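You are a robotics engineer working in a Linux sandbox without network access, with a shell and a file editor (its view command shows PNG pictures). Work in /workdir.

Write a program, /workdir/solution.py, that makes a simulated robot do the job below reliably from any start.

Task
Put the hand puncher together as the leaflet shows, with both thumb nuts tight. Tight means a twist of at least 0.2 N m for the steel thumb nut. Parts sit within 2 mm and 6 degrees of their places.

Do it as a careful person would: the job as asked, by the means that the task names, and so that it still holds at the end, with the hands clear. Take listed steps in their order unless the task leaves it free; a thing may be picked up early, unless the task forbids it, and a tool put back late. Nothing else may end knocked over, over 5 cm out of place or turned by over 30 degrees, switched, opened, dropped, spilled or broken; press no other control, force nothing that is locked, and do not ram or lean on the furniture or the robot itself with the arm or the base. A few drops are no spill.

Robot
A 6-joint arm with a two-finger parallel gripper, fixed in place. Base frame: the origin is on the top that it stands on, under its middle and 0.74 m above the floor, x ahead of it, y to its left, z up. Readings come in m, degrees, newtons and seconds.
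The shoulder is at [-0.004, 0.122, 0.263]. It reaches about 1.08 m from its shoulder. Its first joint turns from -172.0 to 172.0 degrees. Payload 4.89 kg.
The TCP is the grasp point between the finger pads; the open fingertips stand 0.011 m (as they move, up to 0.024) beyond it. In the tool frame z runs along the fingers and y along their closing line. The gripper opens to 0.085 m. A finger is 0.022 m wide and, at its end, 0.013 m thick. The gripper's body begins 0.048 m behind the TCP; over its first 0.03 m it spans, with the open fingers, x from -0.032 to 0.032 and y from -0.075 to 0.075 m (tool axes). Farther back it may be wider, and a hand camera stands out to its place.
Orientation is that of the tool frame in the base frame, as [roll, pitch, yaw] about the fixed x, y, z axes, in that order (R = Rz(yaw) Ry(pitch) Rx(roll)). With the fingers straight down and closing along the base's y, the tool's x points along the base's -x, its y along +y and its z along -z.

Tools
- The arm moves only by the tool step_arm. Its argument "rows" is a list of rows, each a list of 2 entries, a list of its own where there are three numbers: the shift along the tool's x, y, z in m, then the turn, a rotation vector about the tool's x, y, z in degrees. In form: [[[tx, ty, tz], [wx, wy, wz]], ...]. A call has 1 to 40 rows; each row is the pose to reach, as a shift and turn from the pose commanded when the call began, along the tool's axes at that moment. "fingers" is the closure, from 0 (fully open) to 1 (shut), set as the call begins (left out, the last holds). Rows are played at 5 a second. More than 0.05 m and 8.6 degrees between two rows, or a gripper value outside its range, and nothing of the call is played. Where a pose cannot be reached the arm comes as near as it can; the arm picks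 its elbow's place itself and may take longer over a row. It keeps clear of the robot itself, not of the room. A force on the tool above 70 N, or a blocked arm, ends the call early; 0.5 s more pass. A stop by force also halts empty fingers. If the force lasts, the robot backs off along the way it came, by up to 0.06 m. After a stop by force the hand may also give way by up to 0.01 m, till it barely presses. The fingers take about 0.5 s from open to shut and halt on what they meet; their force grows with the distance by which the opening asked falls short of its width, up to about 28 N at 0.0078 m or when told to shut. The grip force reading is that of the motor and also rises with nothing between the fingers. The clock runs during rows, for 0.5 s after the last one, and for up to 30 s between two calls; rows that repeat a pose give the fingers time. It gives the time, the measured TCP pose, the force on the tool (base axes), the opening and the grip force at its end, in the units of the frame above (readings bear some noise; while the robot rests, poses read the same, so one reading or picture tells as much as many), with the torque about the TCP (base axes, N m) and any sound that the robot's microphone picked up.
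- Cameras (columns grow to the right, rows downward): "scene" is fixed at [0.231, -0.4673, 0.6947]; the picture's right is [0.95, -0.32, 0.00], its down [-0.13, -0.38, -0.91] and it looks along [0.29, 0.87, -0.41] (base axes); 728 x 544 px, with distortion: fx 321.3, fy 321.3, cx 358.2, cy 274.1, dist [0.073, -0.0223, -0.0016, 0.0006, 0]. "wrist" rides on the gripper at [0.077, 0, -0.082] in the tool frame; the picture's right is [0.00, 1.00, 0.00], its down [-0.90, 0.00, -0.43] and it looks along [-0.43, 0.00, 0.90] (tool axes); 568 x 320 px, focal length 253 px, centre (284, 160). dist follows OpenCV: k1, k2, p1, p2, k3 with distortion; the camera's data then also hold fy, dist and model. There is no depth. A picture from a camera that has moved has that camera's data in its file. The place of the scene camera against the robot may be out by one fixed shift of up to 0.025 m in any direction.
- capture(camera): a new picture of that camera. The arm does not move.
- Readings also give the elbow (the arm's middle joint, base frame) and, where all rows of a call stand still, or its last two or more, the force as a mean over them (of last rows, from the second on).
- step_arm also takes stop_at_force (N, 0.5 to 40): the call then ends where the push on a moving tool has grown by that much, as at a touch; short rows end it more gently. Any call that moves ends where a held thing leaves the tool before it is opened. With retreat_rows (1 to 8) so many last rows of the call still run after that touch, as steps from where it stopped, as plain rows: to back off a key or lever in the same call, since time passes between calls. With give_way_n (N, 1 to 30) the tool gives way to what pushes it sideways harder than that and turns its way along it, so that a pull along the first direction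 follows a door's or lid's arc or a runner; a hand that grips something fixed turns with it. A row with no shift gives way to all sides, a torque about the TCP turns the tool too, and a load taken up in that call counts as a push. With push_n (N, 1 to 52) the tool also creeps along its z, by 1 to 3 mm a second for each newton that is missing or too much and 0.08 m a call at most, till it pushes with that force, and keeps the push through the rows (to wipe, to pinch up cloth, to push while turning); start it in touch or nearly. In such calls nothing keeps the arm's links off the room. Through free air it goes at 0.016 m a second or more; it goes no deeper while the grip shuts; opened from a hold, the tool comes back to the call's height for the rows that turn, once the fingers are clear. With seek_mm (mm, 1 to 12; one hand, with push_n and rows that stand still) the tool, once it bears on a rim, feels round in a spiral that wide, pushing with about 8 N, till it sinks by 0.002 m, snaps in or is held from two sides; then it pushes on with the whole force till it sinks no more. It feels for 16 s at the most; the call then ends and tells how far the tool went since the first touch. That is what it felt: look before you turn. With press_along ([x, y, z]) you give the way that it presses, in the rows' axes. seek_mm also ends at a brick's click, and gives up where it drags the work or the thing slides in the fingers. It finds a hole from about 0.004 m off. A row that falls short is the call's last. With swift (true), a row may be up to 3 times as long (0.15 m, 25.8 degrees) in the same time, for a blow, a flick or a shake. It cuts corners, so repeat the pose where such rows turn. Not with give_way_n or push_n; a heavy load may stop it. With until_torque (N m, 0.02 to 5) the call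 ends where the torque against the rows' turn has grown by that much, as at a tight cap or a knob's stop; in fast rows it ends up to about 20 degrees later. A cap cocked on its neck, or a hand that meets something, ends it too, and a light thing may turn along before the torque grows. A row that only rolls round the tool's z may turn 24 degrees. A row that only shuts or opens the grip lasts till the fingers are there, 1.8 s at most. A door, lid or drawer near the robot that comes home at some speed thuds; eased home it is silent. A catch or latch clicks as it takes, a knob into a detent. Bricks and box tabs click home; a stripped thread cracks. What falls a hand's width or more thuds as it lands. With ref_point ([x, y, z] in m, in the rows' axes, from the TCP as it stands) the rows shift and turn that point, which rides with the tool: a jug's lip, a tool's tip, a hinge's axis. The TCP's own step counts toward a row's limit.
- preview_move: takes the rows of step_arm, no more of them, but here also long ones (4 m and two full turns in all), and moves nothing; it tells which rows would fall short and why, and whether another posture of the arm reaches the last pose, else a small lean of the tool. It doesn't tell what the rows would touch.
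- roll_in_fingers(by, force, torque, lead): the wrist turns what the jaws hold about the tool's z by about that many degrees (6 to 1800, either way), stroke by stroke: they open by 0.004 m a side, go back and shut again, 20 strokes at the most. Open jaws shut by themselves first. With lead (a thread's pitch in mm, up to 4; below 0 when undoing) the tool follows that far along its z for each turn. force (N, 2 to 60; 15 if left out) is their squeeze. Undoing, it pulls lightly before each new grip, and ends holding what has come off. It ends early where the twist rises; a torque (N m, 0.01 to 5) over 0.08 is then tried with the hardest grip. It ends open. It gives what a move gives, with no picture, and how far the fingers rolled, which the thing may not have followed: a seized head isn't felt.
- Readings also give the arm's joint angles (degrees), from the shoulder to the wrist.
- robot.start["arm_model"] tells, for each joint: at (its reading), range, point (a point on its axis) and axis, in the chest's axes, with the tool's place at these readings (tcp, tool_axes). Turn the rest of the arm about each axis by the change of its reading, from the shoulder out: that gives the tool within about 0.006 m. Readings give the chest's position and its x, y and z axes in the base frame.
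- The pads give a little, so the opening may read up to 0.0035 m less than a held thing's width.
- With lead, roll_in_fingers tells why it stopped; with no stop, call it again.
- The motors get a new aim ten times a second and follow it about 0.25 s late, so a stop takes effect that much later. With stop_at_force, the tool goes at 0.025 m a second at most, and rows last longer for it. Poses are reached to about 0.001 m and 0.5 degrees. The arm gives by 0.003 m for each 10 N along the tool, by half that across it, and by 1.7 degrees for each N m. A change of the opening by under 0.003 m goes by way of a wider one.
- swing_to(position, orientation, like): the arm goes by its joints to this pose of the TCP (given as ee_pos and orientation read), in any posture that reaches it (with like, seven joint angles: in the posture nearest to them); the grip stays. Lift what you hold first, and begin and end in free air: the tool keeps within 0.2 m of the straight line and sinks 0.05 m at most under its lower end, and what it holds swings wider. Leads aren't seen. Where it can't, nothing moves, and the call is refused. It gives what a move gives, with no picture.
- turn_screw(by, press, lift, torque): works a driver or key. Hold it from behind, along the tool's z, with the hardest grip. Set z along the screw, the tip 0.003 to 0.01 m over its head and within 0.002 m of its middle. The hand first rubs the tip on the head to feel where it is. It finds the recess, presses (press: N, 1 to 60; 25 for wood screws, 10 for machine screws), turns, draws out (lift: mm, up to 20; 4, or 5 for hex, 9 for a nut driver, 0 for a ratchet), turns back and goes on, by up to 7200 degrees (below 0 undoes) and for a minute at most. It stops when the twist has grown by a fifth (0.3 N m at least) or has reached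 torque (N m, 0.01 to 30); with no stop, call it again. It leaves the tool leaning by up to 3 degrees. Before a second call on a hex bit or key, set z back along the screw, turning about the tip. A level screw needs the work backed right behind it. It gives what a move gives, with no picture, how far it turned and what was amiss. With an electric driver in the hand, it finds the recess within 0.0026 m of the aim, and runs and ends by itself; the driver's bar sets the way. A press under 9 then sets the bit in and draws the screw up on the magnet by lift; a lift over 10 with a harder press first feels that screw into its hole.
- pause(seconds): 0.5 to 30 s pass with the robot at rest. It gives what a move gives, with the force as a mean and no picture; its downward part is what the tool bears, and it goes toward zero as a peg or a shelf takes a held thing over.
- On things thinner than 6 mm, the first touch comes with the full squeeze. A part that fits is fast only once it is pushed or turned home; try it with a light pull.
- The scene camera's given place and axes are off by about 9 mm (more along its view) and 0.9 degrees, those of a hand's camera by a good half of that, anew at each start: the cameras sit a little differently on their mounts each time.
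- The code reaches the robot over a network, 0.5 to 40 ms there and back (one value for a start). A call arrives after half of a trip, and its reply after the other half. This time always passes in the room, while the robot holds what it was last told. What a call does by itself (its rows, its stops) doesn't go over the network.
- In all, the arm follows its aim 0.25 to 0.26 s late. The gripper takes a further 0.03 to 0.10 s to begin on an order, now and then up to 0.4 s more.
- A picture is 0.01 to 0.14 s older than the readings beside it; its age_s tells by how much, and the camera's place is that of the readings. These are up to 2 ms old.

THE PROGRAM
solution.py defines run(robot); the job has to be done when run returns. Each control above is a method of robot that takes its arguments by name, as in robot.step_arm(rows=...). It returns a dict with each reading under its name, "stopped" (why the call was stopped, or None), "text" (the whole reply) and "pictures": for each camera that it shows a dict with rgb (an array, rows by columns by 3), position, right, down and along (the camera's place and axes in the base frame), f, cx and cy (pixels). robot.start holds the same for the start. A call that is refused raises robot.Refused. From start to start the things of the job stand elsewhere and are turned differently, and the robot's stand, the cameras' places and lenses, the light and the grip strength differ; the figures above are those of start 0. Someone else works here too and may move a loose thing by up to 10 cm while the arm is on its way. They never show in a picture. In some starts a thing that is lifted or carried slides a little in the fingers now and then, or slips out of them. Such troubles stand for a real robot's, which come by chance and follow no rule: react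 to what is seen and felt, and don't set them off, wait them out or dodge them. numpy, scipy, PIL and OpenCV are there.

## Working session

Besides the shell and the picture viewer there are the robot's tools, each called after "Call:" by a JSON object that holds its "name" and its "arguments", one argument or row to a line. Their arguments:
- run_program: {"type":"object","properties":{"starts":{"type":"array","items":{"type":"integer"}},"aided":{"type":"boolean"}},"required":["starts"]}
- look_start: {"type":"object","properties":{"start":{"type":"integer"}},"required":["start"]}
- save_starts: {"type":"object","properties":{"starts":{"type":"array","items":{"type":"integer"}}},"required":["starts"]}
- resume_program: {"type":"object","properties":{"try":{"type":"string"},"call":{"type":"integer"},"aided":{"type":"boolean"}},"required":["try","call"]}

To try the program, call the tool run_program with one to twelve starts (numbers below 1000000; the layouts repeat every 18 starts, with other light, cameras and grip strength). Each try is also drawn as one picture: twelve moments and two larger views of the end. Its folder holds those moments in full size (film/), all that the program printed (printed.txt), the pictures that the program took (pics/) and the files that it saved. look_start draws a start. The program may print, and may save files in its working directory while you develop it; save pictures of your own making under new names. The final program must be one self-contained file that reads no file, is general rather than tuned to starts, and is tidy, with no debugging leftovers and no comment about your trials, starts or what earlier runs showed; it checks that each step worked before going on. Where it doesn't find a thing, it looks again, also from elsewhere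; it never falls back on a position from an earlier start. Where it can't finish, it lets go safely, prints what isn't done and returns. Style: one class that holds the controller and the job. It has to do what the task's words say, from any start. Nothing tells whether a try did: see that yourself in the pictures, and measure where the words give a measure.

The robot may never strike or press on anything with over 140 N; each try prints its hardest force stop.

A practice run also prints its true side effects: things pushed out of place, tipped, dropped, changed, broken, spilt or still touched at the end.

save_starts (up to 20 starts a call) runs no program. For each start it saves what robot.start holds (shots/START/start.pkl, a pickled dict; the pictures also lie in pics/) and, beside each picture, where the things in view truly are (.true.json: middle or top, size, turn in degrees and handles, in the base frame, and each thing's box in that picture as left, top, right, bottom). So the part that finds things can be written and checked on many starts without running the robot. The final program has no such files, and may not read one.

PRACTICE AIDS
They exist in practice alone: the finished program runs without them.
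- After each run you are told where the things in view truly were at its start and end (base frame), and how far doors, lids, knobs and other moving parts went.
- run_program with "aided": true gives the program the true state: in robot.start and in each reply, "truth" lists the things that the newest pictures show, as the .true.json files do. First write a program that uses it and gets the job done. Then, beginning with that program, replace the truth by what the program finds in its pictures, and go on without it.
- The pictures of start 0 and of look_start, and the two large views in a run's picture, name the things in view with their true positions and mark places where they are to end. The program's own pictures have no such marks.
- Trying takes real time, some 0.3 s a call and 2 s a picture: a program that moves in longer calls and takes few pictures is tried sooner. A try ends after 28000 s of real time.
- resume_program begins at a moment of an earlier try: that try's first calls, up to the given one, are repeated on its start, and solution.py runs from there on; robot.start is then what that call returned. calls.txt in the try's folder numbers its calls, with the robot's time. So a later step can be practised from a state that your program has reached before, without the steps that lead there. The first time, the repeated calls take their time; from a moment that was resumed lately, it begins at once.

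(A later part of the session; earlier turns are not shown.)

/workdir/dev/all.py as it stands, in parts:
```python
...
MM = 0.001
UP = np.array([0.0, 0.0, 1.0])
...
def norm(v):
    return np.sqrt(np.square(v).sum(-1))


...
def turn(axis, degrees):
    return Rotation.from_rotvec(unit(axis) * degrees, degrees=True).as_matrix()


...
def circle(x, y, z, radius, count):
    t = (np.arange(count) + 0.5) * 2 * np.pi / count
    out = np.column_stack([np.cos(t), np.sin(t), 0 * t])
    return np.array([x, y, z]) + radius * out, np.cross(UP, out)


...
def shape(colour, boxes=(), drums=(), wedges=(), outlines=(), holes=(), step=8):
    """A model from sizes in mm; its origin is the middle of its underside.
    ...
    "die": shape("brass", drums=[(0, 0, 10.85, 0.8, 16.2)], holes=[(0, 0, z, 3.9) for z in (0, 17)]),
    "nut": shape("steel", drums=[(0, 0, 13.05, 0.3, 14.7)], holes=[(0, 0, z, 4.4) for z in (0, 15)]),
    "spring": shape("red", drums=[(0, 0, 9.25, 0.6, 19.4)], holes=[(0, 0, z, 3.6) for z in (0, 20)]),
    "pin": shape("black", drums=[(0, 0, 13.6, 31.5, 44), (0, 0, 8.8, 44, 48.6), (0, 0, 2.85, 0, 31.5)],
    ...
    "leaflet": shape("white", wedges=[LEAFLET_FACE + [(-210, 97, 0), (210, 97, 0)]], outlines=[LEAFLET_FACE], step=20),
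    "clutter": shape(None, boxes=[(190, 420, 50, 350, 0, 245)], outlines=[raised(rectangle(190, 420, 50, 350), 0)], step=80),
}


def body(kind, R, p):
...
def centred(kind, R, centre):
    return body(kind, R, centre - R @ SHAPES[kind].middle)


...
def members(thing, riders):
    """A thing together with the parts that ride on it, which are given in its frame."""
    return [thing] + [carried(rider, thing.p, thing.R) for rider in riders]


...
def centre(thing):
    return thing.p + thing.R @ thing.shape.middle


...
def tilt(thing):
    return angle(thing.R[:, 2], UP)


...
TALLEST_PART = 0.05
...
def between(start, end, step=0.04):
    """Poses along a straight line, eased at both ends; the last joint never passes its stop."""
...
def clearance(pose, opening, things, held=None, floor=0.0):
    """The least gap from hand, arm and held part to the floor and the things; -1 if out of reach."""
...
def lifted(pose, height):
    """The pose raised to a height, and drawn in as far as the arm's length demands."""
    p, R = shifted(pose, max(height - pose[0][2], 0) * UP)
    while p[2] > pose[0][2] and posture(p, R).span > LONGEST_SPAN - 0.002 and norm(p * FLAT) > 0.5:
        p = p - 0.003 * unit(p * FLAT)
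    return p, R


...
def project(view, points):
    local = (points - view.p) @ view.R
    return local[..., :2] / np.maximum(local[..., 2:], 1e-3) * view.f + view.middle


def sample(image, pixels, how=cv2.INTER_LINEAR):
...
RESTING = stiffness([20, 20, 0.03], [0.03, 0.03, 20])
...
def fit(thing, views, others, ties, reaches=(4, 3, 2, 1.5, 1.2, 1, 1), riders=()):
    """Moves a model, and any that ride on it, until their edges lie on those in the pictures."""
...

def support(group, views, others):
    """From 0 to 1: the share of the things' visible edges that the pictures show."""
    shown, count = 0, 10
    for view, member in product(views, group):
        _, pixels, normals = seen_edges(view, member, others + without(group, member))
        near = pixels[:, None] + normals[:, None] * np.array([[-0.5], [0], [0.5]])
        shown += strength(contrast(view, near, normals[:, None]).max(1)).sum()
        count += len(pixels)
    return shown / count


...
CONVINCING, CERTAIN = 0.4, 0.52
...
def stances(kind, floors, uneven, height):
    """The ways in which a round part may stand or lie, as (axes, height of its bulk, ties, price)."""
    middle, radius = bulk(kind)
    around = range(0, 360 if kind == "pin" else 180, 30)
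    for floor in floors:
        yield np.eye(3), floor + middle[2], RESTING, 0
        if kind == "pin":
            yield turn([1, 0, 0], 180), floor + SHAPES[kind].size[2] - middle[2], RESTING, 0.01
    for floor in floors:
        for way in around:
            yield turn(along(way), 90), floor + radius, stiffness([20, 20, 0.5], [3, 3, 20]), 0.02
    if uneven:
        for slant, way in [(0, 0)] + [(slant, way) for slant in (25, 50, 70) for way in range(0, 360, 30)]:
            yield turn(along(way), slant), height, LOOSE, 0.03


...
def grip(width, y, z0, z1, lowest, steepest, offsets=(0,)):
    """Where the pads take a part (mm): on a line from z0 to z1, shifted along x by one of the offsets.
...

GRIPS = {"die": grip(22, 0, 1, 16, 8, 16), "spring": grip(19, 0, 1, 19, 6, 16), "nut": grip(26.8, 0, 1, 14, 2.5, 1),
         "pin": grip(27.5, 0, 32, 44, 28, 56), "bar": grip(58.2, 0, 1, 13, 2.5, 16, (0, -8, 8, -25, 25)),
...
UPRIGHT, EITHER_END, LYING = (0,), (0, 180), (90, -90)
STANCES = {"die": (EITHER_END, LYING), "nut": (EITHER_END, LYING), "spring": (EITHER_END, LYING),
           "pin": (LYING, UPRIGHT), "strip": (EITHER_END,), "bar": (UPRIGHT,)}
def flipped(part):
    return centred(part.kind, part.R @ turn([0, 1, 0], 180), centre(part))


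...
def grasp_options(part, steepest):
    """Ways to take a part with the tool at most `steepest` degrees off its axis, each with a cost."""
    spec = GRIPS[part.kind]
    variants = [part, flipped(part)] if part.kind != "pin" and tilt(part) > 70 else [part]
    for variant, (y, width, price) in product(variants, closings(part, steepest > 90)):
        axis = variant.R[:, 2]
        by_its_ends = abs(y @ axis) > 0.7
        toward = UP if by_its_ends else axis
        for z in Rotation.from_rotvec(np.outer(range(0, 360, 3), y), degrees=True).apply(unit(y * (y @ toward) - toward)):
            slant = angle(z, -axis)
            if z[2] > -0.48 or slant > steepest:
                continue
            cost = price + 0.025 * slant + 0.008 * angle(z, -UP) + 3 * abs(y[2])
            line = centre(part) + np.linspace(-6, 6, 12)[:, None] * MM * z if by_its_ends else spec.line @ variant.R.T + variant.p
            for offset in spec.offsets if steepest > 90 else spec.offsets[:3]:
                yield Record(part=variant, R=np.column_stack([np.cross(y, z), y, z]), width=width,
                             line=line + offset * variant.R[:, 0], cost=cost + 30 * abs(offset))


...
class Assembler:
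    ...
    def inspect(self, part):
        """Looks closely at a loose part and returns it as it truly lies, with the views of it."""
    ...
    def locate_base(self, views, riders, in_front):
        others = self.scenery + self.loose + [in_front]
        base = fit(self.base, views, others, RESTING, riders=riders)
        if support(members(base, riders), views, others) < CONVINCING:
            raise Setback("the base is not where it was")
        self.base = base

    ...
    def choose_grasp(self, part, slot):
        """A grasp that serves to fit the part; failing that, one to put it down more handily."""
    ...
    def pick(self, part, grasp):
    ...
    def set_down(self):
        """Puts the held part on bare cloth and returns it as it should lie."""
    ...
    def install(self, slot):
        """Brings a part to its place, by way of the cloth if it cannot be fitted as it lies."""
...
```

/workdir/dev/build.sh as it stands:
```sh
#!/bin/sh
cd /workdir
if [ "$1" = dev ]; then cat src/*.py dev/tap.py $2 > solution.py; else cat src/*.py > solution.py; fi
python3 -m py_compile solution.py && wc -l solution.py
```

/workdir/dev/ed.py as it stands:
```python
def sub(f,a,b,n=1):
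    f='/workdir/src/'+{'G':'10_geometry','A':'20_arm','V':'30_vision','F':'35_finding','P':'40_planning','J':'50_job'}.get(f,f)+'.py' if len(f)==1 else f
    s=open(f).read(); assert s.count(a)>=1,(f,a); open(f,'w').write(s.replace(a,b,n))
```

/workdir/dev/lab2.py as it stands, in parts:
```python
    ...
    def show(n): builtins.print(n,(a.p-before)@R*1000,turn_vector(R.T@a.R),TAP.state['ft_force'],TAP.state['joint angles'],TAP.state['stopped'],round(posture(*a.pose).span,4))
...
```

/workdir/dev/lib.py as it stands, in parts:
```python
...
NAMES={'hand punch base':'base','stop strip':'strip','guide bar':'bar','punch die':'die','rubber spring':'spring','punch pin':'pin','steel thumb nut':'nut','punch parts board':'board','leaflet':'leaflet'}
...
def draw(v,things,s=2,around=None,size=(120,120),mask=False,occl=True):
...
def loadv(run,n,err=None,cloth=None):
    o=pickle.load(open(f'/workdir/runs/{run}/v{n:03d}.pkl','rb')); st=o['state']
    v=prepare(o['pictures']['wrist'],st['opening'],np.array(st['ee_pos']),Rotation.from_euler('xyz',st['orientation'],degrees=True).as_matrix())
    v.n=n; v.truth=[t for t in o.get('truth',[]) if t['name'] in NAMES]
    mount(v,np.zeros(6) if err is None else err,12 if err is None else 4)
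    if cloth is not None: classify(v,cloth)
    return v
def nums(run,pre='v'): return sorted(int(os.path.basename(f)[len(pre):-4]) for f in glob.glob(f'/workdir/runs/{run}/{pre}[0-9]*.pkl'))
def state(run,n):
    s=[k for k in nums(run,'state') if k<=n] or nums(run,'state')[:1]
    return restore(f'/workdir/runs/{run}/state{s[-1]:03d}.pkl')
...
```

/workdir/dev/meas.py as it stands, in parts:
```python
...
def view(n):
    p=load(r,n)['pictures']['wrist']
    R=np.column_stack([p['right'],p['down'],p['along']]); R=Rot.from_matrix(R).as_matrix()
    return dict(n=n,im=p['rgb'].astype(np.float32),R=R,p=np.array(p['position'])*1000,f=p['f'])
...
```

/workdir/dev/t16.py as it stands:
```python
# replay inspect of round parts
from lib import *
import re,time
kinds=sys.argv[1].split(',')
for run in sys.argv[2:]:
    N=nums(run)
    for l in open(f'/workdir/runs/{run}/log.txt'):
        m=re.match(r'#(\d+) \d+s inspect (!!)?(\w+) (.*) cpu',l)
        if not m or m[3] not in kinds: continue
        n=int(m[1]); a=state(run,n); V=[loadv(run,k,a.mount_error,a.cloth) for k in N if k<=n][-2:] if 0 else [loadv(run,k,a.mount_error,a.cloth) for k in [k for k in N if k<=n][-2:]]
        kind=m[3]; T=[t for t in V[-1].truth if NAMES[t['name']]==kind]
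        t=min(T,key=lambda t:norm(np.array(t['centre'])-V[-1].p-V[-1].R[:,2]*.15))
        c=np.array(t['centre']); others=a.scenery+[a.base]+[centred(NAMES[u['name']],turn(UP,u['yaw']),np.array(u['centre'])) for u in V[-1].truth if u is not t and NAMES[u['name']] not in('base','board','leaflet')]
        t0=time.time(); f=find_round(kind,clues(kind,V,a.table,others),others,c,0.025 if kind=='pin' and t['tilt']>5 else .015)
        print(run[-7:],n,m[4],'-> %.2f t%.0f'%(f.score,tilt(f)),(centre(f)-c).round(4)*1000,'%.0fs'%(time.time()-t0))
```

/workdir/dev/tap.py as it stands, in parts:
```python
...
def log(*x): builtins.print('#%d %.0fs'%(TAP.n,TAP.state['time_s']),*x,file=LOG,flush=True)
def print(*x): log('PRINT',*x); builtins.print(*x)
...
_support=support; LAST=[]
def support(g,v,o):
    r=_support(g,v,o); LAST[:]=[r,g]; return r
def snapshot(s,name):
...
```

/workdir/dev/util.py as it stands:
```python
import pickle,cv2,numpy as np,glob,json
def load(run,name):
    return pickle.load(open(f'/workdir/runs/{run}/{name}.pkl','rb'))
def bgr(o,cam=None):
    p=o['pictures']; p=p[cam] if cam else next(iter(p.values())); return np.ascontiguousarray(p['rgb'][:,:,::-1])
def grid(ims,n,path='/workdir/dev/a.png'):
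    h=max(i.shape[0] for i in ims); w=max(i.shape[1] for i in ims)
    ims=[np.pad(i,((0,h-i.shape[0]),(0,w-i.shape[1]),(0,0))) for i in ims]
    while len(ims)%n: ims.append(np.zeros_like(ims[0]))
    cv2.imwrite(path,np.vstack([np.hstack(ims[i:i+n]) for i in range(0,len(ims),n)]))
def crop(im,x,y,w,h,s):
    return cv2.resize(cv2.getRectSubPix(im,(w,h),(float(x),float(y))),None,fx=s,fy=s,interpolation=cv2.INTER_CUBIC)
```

View /workdir/dev/a.png

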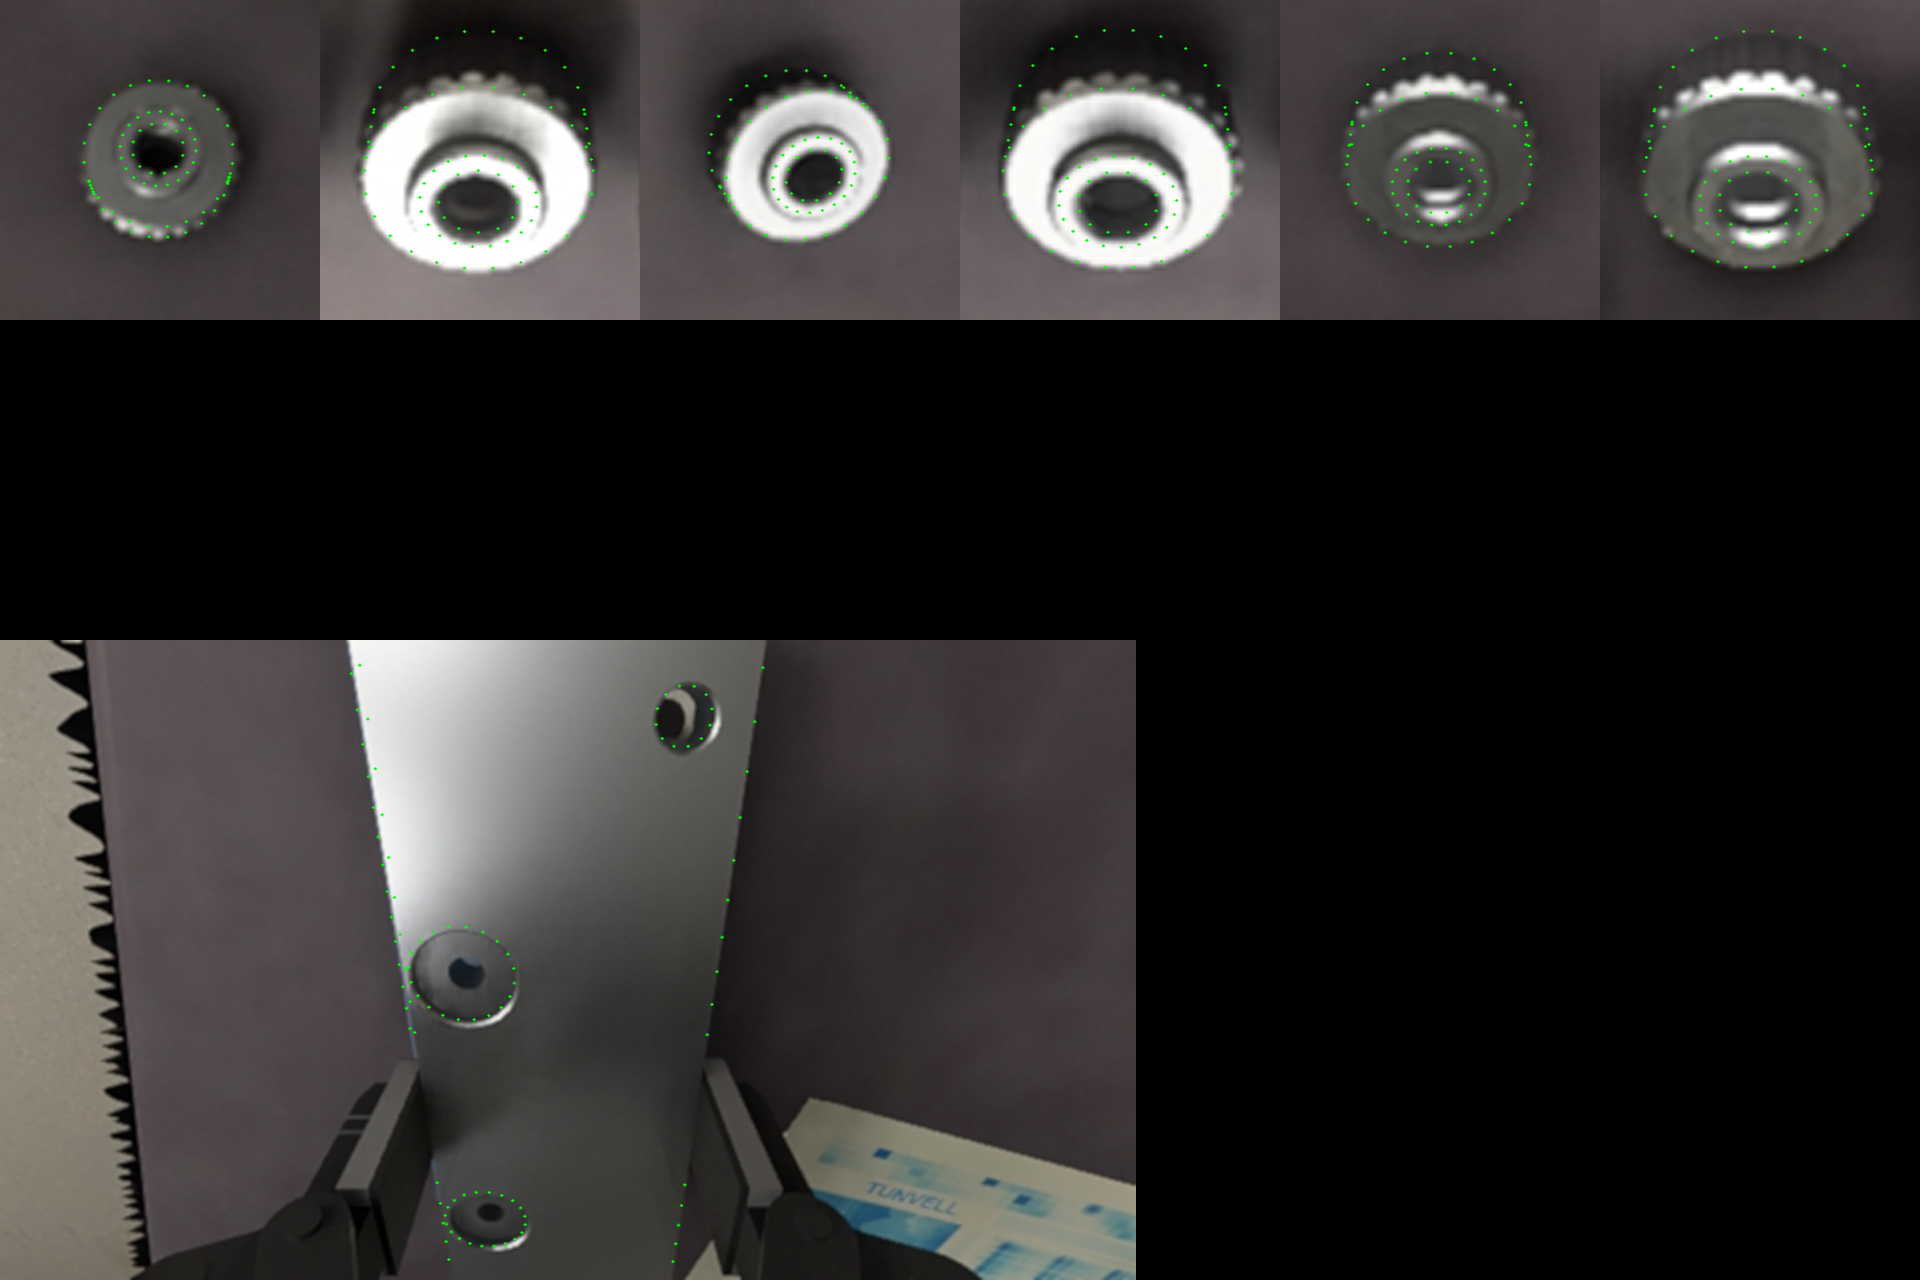

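```bash
cd /workdir/dev; cp -r ../src /tmp/src_before; python3 t16.py nut 013_start54 013_start55 013_start56 016_start57 016_start64 > /tmp/before.txt 2>&1 &
cd /workdir/dev; sleep 8; cat > /tmp/e.py <<'E'
from ed import sub
sub('G','''    "nut": shape("steel", drums=[(0, 0, 13.05, 0.3, 14.7)], holes=[(0, 0, z, 4.4) for z in (0, 15)]),
''','''    "nut": shape("steel", drums=[(0, 0, 13.05, 3.2, 14.7), (0, 0, 6.5, 0, 3.2)],
                 holes=[(0, 0, 0, 6.5), (0, 0, 0, 4.4), (0, 0, 15, 4.4)]),
''')
sub('G','''step=80),
}
''','''step=80),
}
REVERSIBLE = ("die", "strip", "spring")
''')
sub('F','range(0, 360 if kind == "pin" else 180, 30)','range(0, 180 if kind in REVERSIBLE else 360, 30)')
sub('F','''        if kind == "pin":
            yield turn''','''        if kind not in REVERSIBLE:
            yield turn''')
sub('P','if part.kind != "pin" and tilt(part) > 70','if part.kind in REVERSIBLE and tilt(part) > 70')
sub('P','"nut": grip(26.8, 0, 1, 14, 2.5, 1)','"nut": grip(26.8, 0, 4, 14, 2.5, 1)')
sub('P','"nut": (EITHER_END, LYING)','"nut": (UPRIGHT, LYING, EITHER_END)')
sub('V','''def support(group, views, others):
    """From 0 to 1: the share of the things' visible edges that the pictures show."""
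    shown, count = 0, 10
''','''def support(group, views, others, unseen=0.0):
    """From 0 to 1: the share of the things' visible edges that the pictures show; near `unseen` if few are visible."""
    shown, count = 10 * unseen, 10
''')
sub('J','if support(members(base, riders), views, others) < CONVINCING:','if support(members(base, riders), views, others, unseen=1) < CONVINCING:')
sub('/workdir/dev/tap.py','''def support(g,v,o):
    r=_support(g,v,o);''','''def support(g,v,o,**k):
    r=_support(g,v,o,**k);''')
E
PYTHONPATH=. python3 /tmp/e.py; python3 t16.py nut 013_start54 013_start55 013_start56 016_start57 016_start64 > /tmp/after.txt 2>&1; wait; paste <(cut -c1-100 /tmp/before.txt) <(sed 's/.*->//' /tmp/after.txt)
```

```text
start54 191 0.75 t0/0 d[0.6 0.8 -0.5] r0.63 -> 0.75 t0 [ 0.6  0.8 -0.5] 1s	 0.75 t0 [ 0.5  0.8 -0.6] 1s
start54 278 0.73 t8/0 d[0.9 0.7 0.4] r0.58 -> 0.73 t10 [1.  0.9 0.4] 2s	 0.74 t14 [1.2 1.2 0.2] 2s
start54 295 0.67 t0/0 d[0.3 1.0 -0.5] r0.63 -> 0.67 t0 [ 0.4  0.5 -0.5] 1s	 0.70 t0 [ 0.5  0.4 -0.6] 1s
start54 321 0.73 t0/0 d[0.3 -0.5 -0.5] r0.69 -> 0.74 t0 [ 0.1 -0.6 -0.5] 1s	 0.74 t0 [ 0.1  0.3 -0.6] 1s
start54 352 0.71 t0/0 d[0.5 -0.7 -0.5] r0.66 -> 0.70 t0 [ 0.7 -0.7 -0.5] 1s	 0.72 t0 [ 0.7 -0.7 -0.6] 1s
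start54 372 0.73 t0/0 d[0.3 -0.6 -0.5] r0.66 -> 0.73 t0 [ 0.3 -0.6 -0.5] 1s	 0.73 t0 [-0.  -0.3 -0.6] 1s
start55 162 0.73 t0/0 d[0.0 -0.6 -0.5] r0.67 -> 0.73 t0 [-0.  -0.6 -0.5] 1s	 0.75 t0 [-0.  -0.7 -0.6] 1s
start55 189 0.77 t0/0 d[0.4 0.0 -0.5] r0.80 -> 0.78 t0 [ 0.4  0.1 -0.5] 1s	 0.78 t0 [ 0.3  0.4 -0.7] 1s
start56 181 0.75 t0/0 d[0.7 0.8 -0.5] r0.67 -> 0.75 t0 [ 0.7  0.8 -0.5] 1s	 0.77 t0 [ 0.5  0.6 -0.7] 1s
start56 207 0.76 t0/0 d[0.5 0.1 -0.5] r0.74 -> 0.76 t0 [ 0.5  0.1 -0.5] 1s	 0.76 t0 [ 0.4 -0.  -0.6] 1s
start57 444 0.70 t0/0 d[0.4 -0.7 -0.5] r0.64 -> 0.70 t0 [ 0.4 -0.7 -0.5] 1s	 0.71 t0 [ 1.1 -0.4 -0.6] 1s
start57 507 0.79 t0/180 d[0.1 1.1 -0.5] r0.68 -> 0.79 t0 [ 0.1  1.  -0.5] 1s	 0.78 t0 [ 0.3  1.1 -0.7] 1s
start57 534 0.70 t0/0 d[0.2 -0.7 -0.5] r0.78 -> 0.70 t0 [ 0.3 -0.8 -0.5] 1s	 0.72 t0 [ 0.3 -0.1 -0.6] 1s
start57 794 0.48 t50/180 d[-6.2 1.1 -3.2] r0.51 -> 0.48 t33 [-5.2  4.4 -4.8] 2s	 0.47 t43 [-5.8  4.8 -5.8] 3s
start57 811 0.78 t0/180 d[0.1 -0.6 -0.5] r0.66 -> 0.77 t0 [ 0.1 -0.9 -0.5] 1s	 0.75 t0 [-0.   0.5 -0.7] 1s
start57 899 0.71 t4/153 d[-0.3 0.8 -0.5] r0.73 -> 0.72 t5 [-0.3  0.6 -0. ] 1s	 0.73 t32 [ 1.6  0.1 -1.7] 3s
start57 916 0.72 t0/180 d[-0.0 0.6 -0.5] r0.65 -> 0.72 t0 [-0.1  0.4 -0.5] 1s	 0.77 t180 [ 0.1  0.  -0.6] 1s
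start64 431 0.74 t0/0 d[0.0 0.5 -0.5] r0.60 -> 0.74 t0 [ 0.1  0.5 -0.5] 1s	 0.74 t0 [-0.2  0.  -0.6] 1s
start64 459 0.70 t0/0 d[-0.7 0.3 -0.5] r1.08 -> 0.70 t0 [-0.7  0.3 -0.5] 1s	 0.71 t0 [-0.7  0.2 -0.6] 1s
start64 518 0.78 t0/0 d[0.3 1.2 -0.5] r0.88 -> 0.78 t0 [ 0.3  1.2 -0.5] 1s	 0.80 t0 [ 0.4  1.3 -0.7] 1s
```

```bash
cd /workdir/dev; cat > t29.py <<'E'
from lib import *
cases=[('013_start54',191),('013_start55',162),('013_start56',181),('016_start57',444),('016_start64',431),('016_start64',459),('016_start57',507),('016_start57',811),('016_start57',916)]
ims=[]
for run,n in cases:
    N=nums(run); a=state(run,n); V=[loadv(run,k,a.mount_error,a.cloth) for k in [k for k in N if k<=n][-2:]]
    T=[t for t in V[-1].truth if NAMES[t['name']]=='nut']; t=min(T,key=lambda t:norm(np.array(t['centre'])-V[-1].p-V[-1].R[:,2]*.15)); c=np.array(t['centre'])
    out=[]
    for R in (np.eye(3),turn([1,0,0],180)):
        b=fit(centred('nut',R,c-.0005*UP),V,[],RESTING,(3,2,1.5,1,1)); out.append('%.2f'%support([b],V,[]))
        ims+=[draw(v,[b],4,centre(b),(60,60)) for v in V]
    print(run,n,t['tilt'],out)
tile(ims,8,'/workdir/dev/a.png')
E
python3 t29.py
```

```text
013_start54 191 0 ['0.81', '0.80']
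013_start55 162 0 ['0.80', '0.74']
013_start56 181 0 ['0.85', '0.79']
016_start57 444 0 ['0.84', '0.71']
016_start64 431 0 ['0.89', '0.77']
016_start64 459 0 ['0.78', '0.72']
016_start57 507 180 ['0.82', '0.85']
016_start57 811 180 ['0.82', '0.86']
016_start57 916 180 ['0.58', '0.78']
```

View /workdir/dev/a.png

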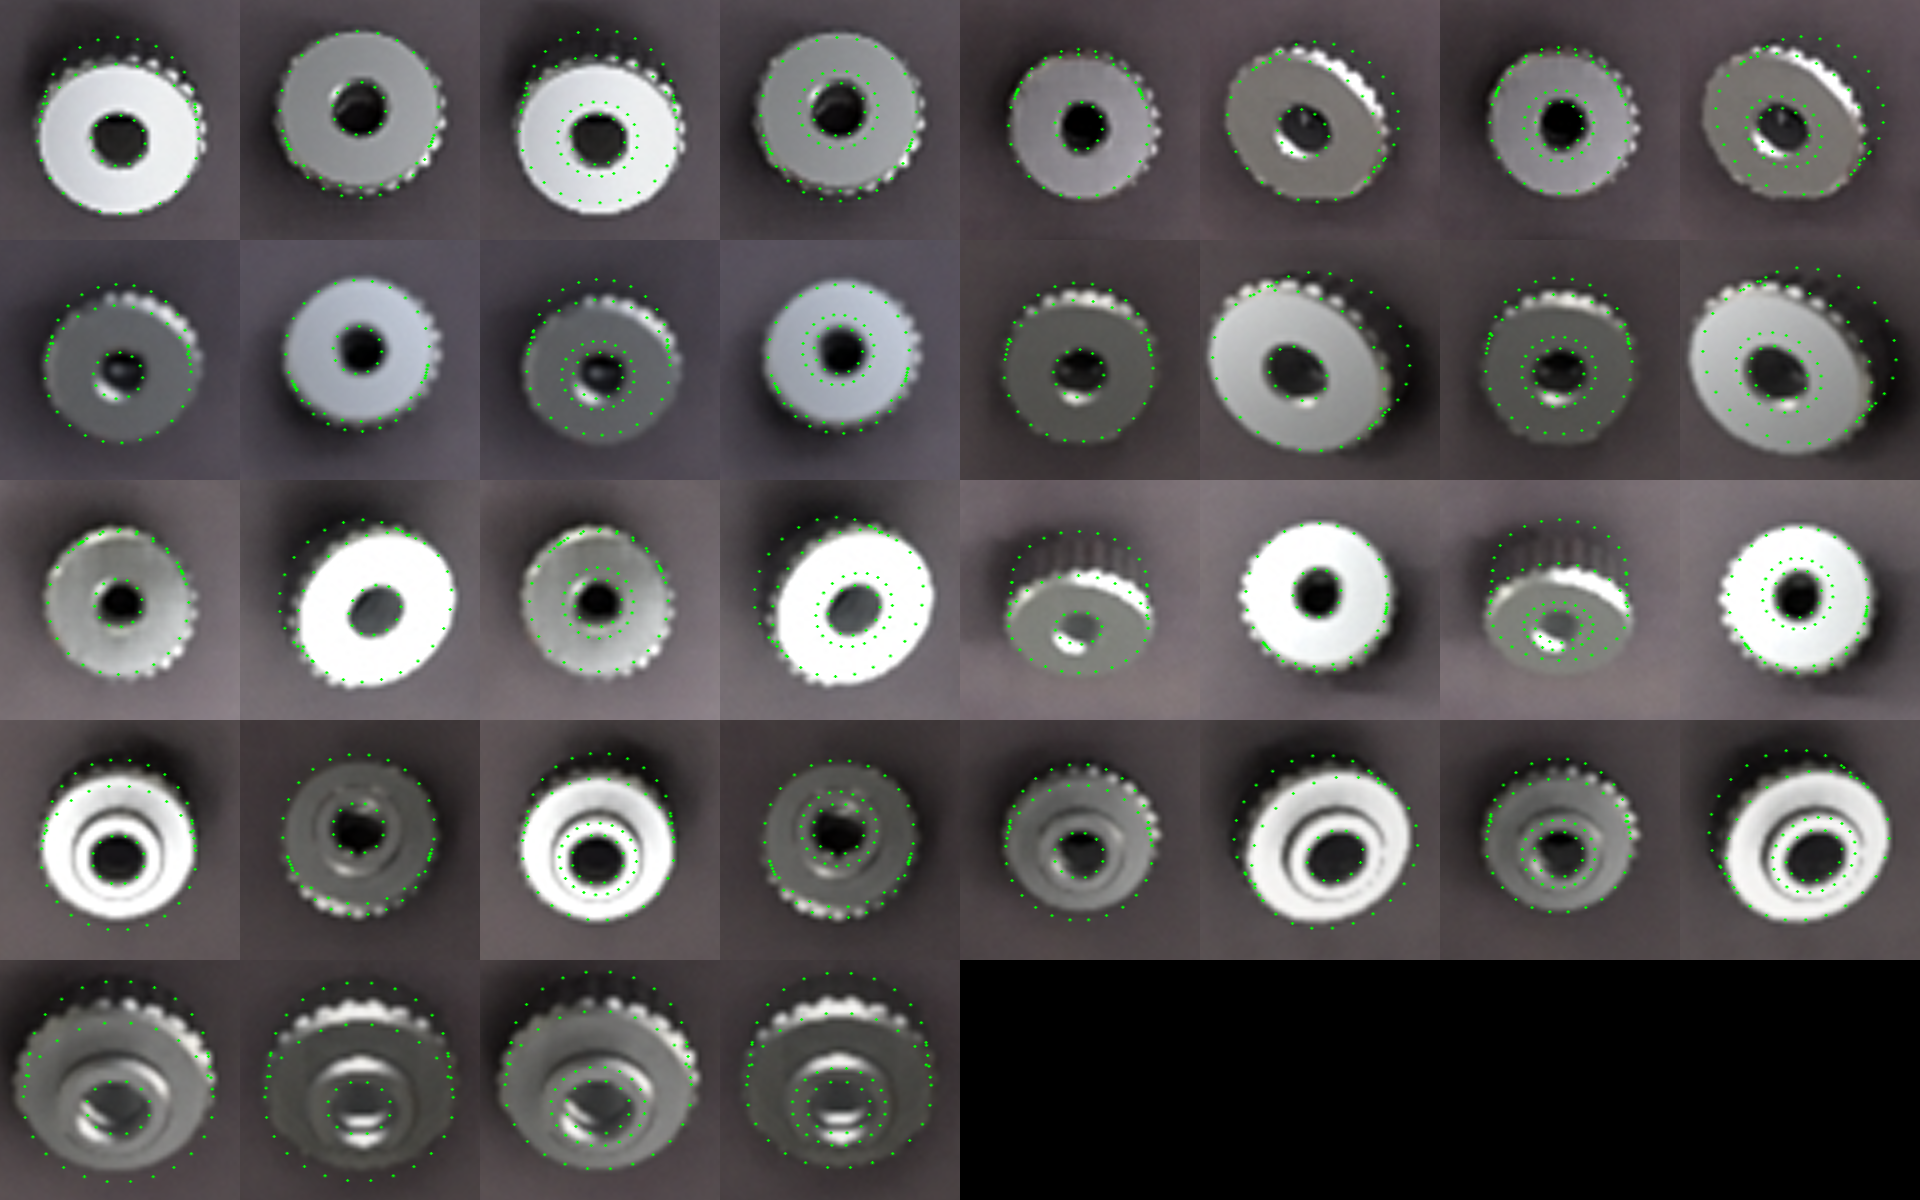

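```bash
cd /workdir/dev; cat > t30.py <<'E'
from lib import *
import re
for run in sorted(os.path.basename(p) for p in glob.glob('/workdir/runs/01[2-6]_start*')):
    if not os.path.exists(f'/workdir/runs/{run}/log.txt'): continue
    N=nums(run)
    for l in open(f'/workdir/runs/{run}/log.txt'):
        m=re.match(r'#(\d+) \d+s inspect (!!)?(\w+) (.*) cpu',l)
        if not m or m[3]!='nut': continue
        n=int(m[1]); a=state(run,n); V=[loadv(run,k,a.mount_error,a.cloth) for k in [k for k in N if k<=n][-2:]]
        T=[t for t in V[-1].truth if NAMES[t['name']]=='nut']; t=min(T,key=lambda t:norm(np.array(t['centre'])-V[-1].p-V[-1].R[:,2]*.15)); c=np.array(t['centre'])
        if 5<t['tilt']<175: print(run,n,t['tilt']); continue
        b=fit(centred('nut',np.eye(3),c-.0006*UP),V,[],RESTING,(3,2,1.5,1,1))
        out=[]
        for r in (7,8,9):
            P=circle(0,0,.014,r*MM,24)[0]@b.R.T+b.p
            out.append([np.sqrt(sample(v.tensor,project(v,P))[:,[0,2]].sum(1)) for v in V])
        out=np.array(out)
        print(run,n,t['tilt'],out.mean(2).ravel(),np.median(out,2).mean(1))
E
python3 t30.py
```

```text
012_start36 72 0 [0.042 0.029 0.022 0.004 0.02  0.002] [0.019 0.012 0.011]
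012_start36 80 0 [0.051 0.023 0.015 0.011 0.014 0.011] [0.021 0.013 0.013]
012_start37 62 0 [0.058 0.032 0.011 0.008 0.009 0.008] [0.015 0.009 0.01 ]
012_start37 66 0 [0.025 0.066 0.013 0.014 0.012 0.014] [0.014 0.012 0.012]
012_start39 62 0 [0.067 0.017 0.021 0.003 0.01  0.003] [0.01  0.007 0.006]
012_start39 70 0 [0.052 0.071 0.015 0.019 0.009 0.008] [0.013 0.01  0.008]
012_start40 56 0 [0.042 0.053 0.013 0.011 0.013 0.009] [0.024 0.01  0.011]
012_start40 60 0 [0.068 0.077 0.019 0.018 0.01  0.012] [0.015 0.012 0.01 ]
012_start42 58 0 [0.031 0.08  0.016 0.017 0.015 0.008] [0.016 0.012 0.011]
012_start42 74 0 [0.048 0.025 0.012 0.015 0.01  0.015] [0.019 0.013 0.012]
012_start44 52 0 [0.03  0.039 0.017 0.009 0.017 0.009] [0.016 0.012 0.013]
012_start44 68 0 [0.021 0.057 0.012 0.013 0.014 0.008] [0.015 0.011 0.011]
012_start45 71 0 [0.029 0.036 0.012 0.011 0.012 0.01 ] [0.019 0.011 0.012]
012_start45 75 0 [0.02  0.058 0.007 0.013 0.007 0.011] [0.014 0.006 0.007]
012_start46 66 0 [0.061 0.007 0.013 0.002 0.009 0.002] [0.008 0.006 0.005]
012_start46 70 0 [0.016 0.07  0.015 0.011 0.014 0.009] [0.012 0.013 0.012]
012_start47 72 0 [0.012 0.065 0.001 0.016 0.001 0.009] [0.007 0.005 0.005]
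012_start47 76 0 [0.05  0.04  0.011 0.014 0.009 0.014] [0.017 0.012 0.011]
012_start48 69 0 [0.005 0.043 0.001 0.01  0.001 0.009] [0.008 0.005 0.005]
012_start48 73 0 [0.024 0.02  0.019 0.01  0.02  0.009] [0.017 0.014 0.015]
012_start49 54 0 [0.053 0.032 0.011 0.002 0.01  0.001] [0.008 0.006 0.006]
012_start49 62 0 [0.121 0.021 0.104 0.015 0.081 0.013] [0.018 0.023 0.027]
012_start50 66 0 [0.069 0.044 0.012 0.013 0.011 0.012] [0.013 0.012 0.012]
012_start50 74 19
013_start54 191 0 [0.022 0.015 0.011 0.011 0.01  0.01 ] [0.016 0.011 0.011]
013_start54 278 0 [0.037 0.027 0.022 0.011 0.02  0.015] [0.018 0.012 0.01 ]
013_start54 295 0 [0.053 0.017 0.011 0.002 0.012 0.002] [0.007 0.007 0.007]
013_start54 321 0 [0.04  0.029 0.01  0.015 0.009 0.015] [0.013 0.012 0.012]
013_start54 352 0 [0.044 0.066 0.009 0.012 0.01  0.008] [0.011 0.008 0.008]
013_start54 372 0 [0.024 0.037 0.009 0.011 0.008 0.012] [0.013 0.01  0.01 ]
013_start55 162 0 [0.059 0.042 0.018 0.011 0.018 0.009] [0.018 0.013 0.013]
013_start55 189 0 [0.071 0.036 0.012 0.01  0.01  0.01 ] [0.014 0.011 0.011]
013_start56 181 0 [0.044 0.044 0.01  0.012 0.009 0.011] [0.026 0.01  0.01 ]
013_start56 207 0 [0.044 0.012 0.012 0.001 0.008 0.001] [0.011 0.006 0.005]
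013_start59 159 0 [0.027 0.051 0.01  0.011 0.01  0.011] [0.013 0.011 0.01 ]
013_start59 186 0 [0.02  0.051 0.012 0.015 0.009 0.014] [0.014 0.012 0.011]
013_start61 179 0 [0.025 0.037 0.011 0.014 0.011 0.014] [0.014 0.012 0.013]
013_start61 207 0 [0.016 0.035 0.011 0.011 0.01  0.01 ] [0.012 0.011 0.009]
013_start63 225 0 [0.028 0.025 0.009 0.003 0.009 0.003] [0.011 0.006 0.006]
013_start63 242 0 [0.034 0.068 0.016 0.013 0.016 0.012] [0.02  0.014 0.014]
013_start63 269 0 [0.036 0.019 0.02  0.003 0.019 0.002] [0.014 0.011 0.01 ]
016_start57 444 0 [0.074 0.054 0.019 0.017 0.007 0.016] [0.015 0.012 0.011]
016_start57 507 180 [0.224 0.12  0.154 0.092 0.175 0.063] [0.123 0.104 0.066]
016_start57 534 0 [0.045 0.073 0.011 0.02  0.01  0.009] [0.012 0.01  0.009]
016_start57 794 180 [0.226 0.197 0.146 0.101 0.136 0.096] [0.18  0.123 0.122]
016_start57 811 180 [0.143 0.28  0.089 0.215 0.084 0.154] [0.19  0.132 0.094]
016_start57 899 153
016_start57 916 180 [0.235 0.267 0.138 0.217 0.079 0.054] [0.205 0.135 0.059]
016_start58 456 0 [0.048 0.062 0.019 0.015 0.015 0.008] [0.014 0.013 0.011]
016_start58 515 0 [0. 0. 0. 0. 0. 0.] [0. 0. 0.]
016_start64 431 0 [0.037 0.019 0.036 0.002 0.039 0.001] [0.019 0.018 0.02 ]
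016_start64 459 0 [0.078 0.014 0.083 0.009 0.109 0.008] [0.014 0.012 0.017]
016_start64 518 0 [0.024 0.061 0.016 0.016 0.017 0.011] [0.02  0.012 0.012]
```

```bash
cd /workdir/dev; cat > /tmp/e.py <<'E'
from ed import sub
sub('F','''def find_small(wanted''','''def wrong_way_up(nut, views):
    """Whether a nut's upper face shows the ring of its collar where the model has it plain, or the other way round."""
    plain = nut.R[2, 2] > 0
    ring = circle(0, 0, 14 * MM if plain else MM, 7.5 * MM, 24)[0] @ nut.R.T + nut.p
    edginess = np.median([sample(view.tensor, project(view, ring))[:, ::2].sum(1) for view in views])
    return abs(nut.R[2, 2]) > 0.7 and (edginess > 0.055 ** 2) == plain


def find_small(wanted''')
sub('J','''        found.views = views
''','''        if part.kind == "nut" and wrong_way_up(found, views):
            found = flipped(found)
        found.views = views
''')
sub('A','''    """The lowest clear way up, across and down, as a list of legs; None if there is none."""
    for height in (0, 0.08, 0.095, 0.11, 0.125, 0.14, 0.16, 0.19, 0.23, 0.28, 0.34, 0.42):
        a, b = lifted(start, height), lifted(end, height)
        if any(clearance(pose, opening, things, held, TALLEST_PART) < (0.018 if held else 0.012) for pose in between(a, b, 0.015)[::-1]):
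            continue
''','''    """The lowest clear way up, across and down, as a list of legs; None if there is none.

    A part is carried low and slowly, so that it comes to no harm if it slips.
    """
    floor, margin, step = (0.014, 0.016, 0.02) if held else (TALLEST_PART, 0.012, 0.04)
    for height in (0, *np.arange(0.04, 0.145, 0.01), 0.16, 0.19, 0.23, 0.28, 0.34, 0.42):
        a, b = lifted(start, height), lifted(end, height)
        if any(clearance(pose, opening, things, held, floor) < margin for pose in [a] + between(a, b, 0.015)[::-1]):
            continue
''')
sub('A','(b, 0.03 if held else 0.04)','(b, step)')
E
PYTHONPATH=. python3 /tmp/e.py; cat > lab3.py <<'E'

def assemble(self):
    self.slots=[s for s in self.slots if s.kind=='nut']
    keep=STANCES['nut']
    for part in [p for p in self.loose if p.kind=='nut']:
        for st in (LYING,(180,),LYING,UPRIGHT,LYING,(180,)):
            STANCES['nut']=(st,)
            part=self.inspect(part); log('  axis',part.R[:,2])
            g,_=self.choose_grasp(part,None)
            if not g: break
            self.pick(part,g); part=self.set_down(); log('  put axis',part.R[:,2])
    STANCES['nut']=keep
    Assembler.assemble=lambda s:None
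    for slot in self.slots: self.install(slot)
Assembler.assemble=assemble
E
cd ..; dev/build.sh dev dev/lab3.py
```

```text
1725 solution.py
```

Call:
{"name": "run_program", "arguments": {
  "starts": [57,56],
  "aided": true
}}

```text
start 57: the program ran to its end; ended at 1427 s after 719 calls; force stops 0; side effects: none; picture: runs/017_start57/film.png
truly, at the start (base frame, m): hand punch base middle [0.445, 0.005, 0.027], turned -162.0 degrees; stop strip middle [0.93, 0.017, 0.016], turned 180.0 degrees; guide bar middle [0.965, -0.087, 0.016], turned 175.0 degrees; punch die middle [0.928, 0.065, 0.018], turned -64.0 degrees; rubber spring middle [0.739, 0.126, 0.01], turned -54.0 degrees; punch pin middle [0.906, 0.127, 0.024], turned 117.0 degrees; punch die middle [1.113, 0.048, 0.009], turned -151.0 degrees; rubber spring middle [0.64, 0.124, 0.01], turned -109.0 degrees; punch pin middle [0.636, -0.094, 0.024], turned -41.0 degrees; steel thumb nut middle [0.642, -0.006, 0.008], turned 168.0 degrees; steel thumb nut middle [0.762, -0.144, 0.008], turned -23.0 degrees; plate cleaner cap middle [0.55, -0.47, 0.231], turned -165.0 degrees; plate cleaner flip lid middle [0.558, -0.499, 0.254], turned to 125.0 degrees (shut 0.0, open 140.0); plate cleaner bottle middle [0.55, -0.47, 0.119], turned -165.0 degrees; leaflet middle [0.875, -0.344, 0.133], turned 171.0 degrees; large printing plate middle [0.276, -0.356, 0.0], turned -180.0 degrees
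truly, at the end (base frame, m): hand punch base middle [0.445, 0.005, 0.027], turned -162.0 degrees; stop strip middle [0.93, 0.017, 0.016], turned 180.0 degrees; guide bar middle [0.965, -0.087, 0.016], turned 175.0 degrees; punch die middle [0.928, 0.065, 0.018], turned -64.0 degrees; rubber spring middle [0.739, 0.126, 0.01], turned -54.0 degrees; punch pin middle [0.906, 0.127, 0.024], turned 117.0 degrees; punch die middle [1.113, 0.048, 0.009], turned -151.0 degrees; rubber spring middle [0.64, 0.124, 0.01], turned -109.0 degrees; punch pin middle [0.547, -0.129, 0.015], turned -71.0 degrees; steel thumb nut middle [0.633, 0.031, 0.014], turned -60.0 degrees; steel thumb nut middle [0.635, -0.074, 0.013], turned 125.0 degrees; plate cleaner cap middle [0.55, -0.47, 0.231], turned -165.0 degrees
truly, parts that move: plate cleaner flip lid turns from 0 (shut) to 140 (open) degrees: 125 at the start, 125 to 125 on the way, 125 at the end
Setback: the nut is no longer in the fingers.
Setback: the nut is not between the fingers.
Setback: there is no room to put the nut down.
Setback: there is no room to put the nut down.
Setback: the fingers did not close on the nut.
Setback: the nut is no longer in the fingers.
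Setback: there is no room to put the nut down.
Setback: there is no room to put the nut down.
Setback: the nut is not between the fingers.
Not done: fit a nut, fit a nut, tighten a nut, tighten a nut.

start 56: the program ran to its end; ended at 1346 s after 677 calls; force stops 0; side effects: none; picture: runs/017_start56/film.png
truly, at the start (base frame, m): hand punch base middle [0.541, -0.181, 0.027], turned -40.0 degrees; stop strip middle [0.902, -0.59, 0.014], turned 135.0 degrees; guide bar middle [0.756, -0.559, 0.016], turned 135.0 degrees; punch die middle [0.744, -0.627, 0.009], turned -57.0 degrees; rubber spring middle [0.601, -0.418, 0.01], turned 167.0 degrees; punch pin middle [0.556, -0.448, 0.024], turned 158.0 degrees; punch die middle [0.646, -0.318, 0.009], turned 143.0 degrees; rubber spring middle [0.825, -0.489, 0.019], turned -92.0 degrees; punch pin middle [0.924, -0.497, 0.033], turned 89.0 degrees; steel thumb nut middle [0.584, -0.334, 0.008], turned 81.0 degrees; steel thumb nut middle [0.696, -0.242, 0.008], turned -34.0 degrees; punch parts board middle [0.778, -0.481, 0.021], turned 135.0 degrees; leaflet middle [0.529, -0.66, 0.133], turned 141.0 degrees
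truly, at the end (base frame, m): hand punch base middle [0.541, -0.181, 0.027], turned -40.0 degrees; stop strip middle [0.902, -0.59, 0.014], turned 135.0 degrees; guide bar middle [0.756, -0.559, 0.016], turned 135.0 degrees; punch die middle [0.744, -0.627, 0.009], turned -57.0 degrees; rubber spring middle [0.601, -0.418, 0.01], turned 167.0 degrees; punch pin middle [0.596, -0.544, 0.015], turned -154.0 degrees; punch die middle [0.646, -0.318, 0.009], turned 143.0 degrees; rubber spring middle [0.825, -0.489, 0.019], turned -92.0 degrees; punch pin middle [0.924, -0.497, 0.033], turned 89.0 degrees; steel thumb nut middle [0.46, -0.315, 0.013], turned 61.0 degrees; steel thumb nut middle [0.51, -0.406, 0.014], turned -62.0 degrees; plate cleaner cap middle [0.198, -0.58, 0.231], turned 150.0 degrees; plate cleaner flip lid middle [0.183, -0.606, 0.254], turned to 125.0 degrees (shut 0.0, open 140.0)
truly, parts that move: plate cleaner flip lid turns from 0 (shut) to 140 (open) degrees: 125 at the start, 125 to 125 on the way, 125 at the end
Setback: something lies where the nut was to be put down.
Setback: something lies where the nut was to be put down.
Setback: something is in the way to the nut.
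Setback: something is in the way to the nut.
Setback: something is in the way to the nut.
Setback: something is in the way to the nut.
Setback: something is in the way to the nut.
Setback: something is in the way to the nut.
Not done: fit a nut, fit a nut, tighten a nut, tighten a nut.
```

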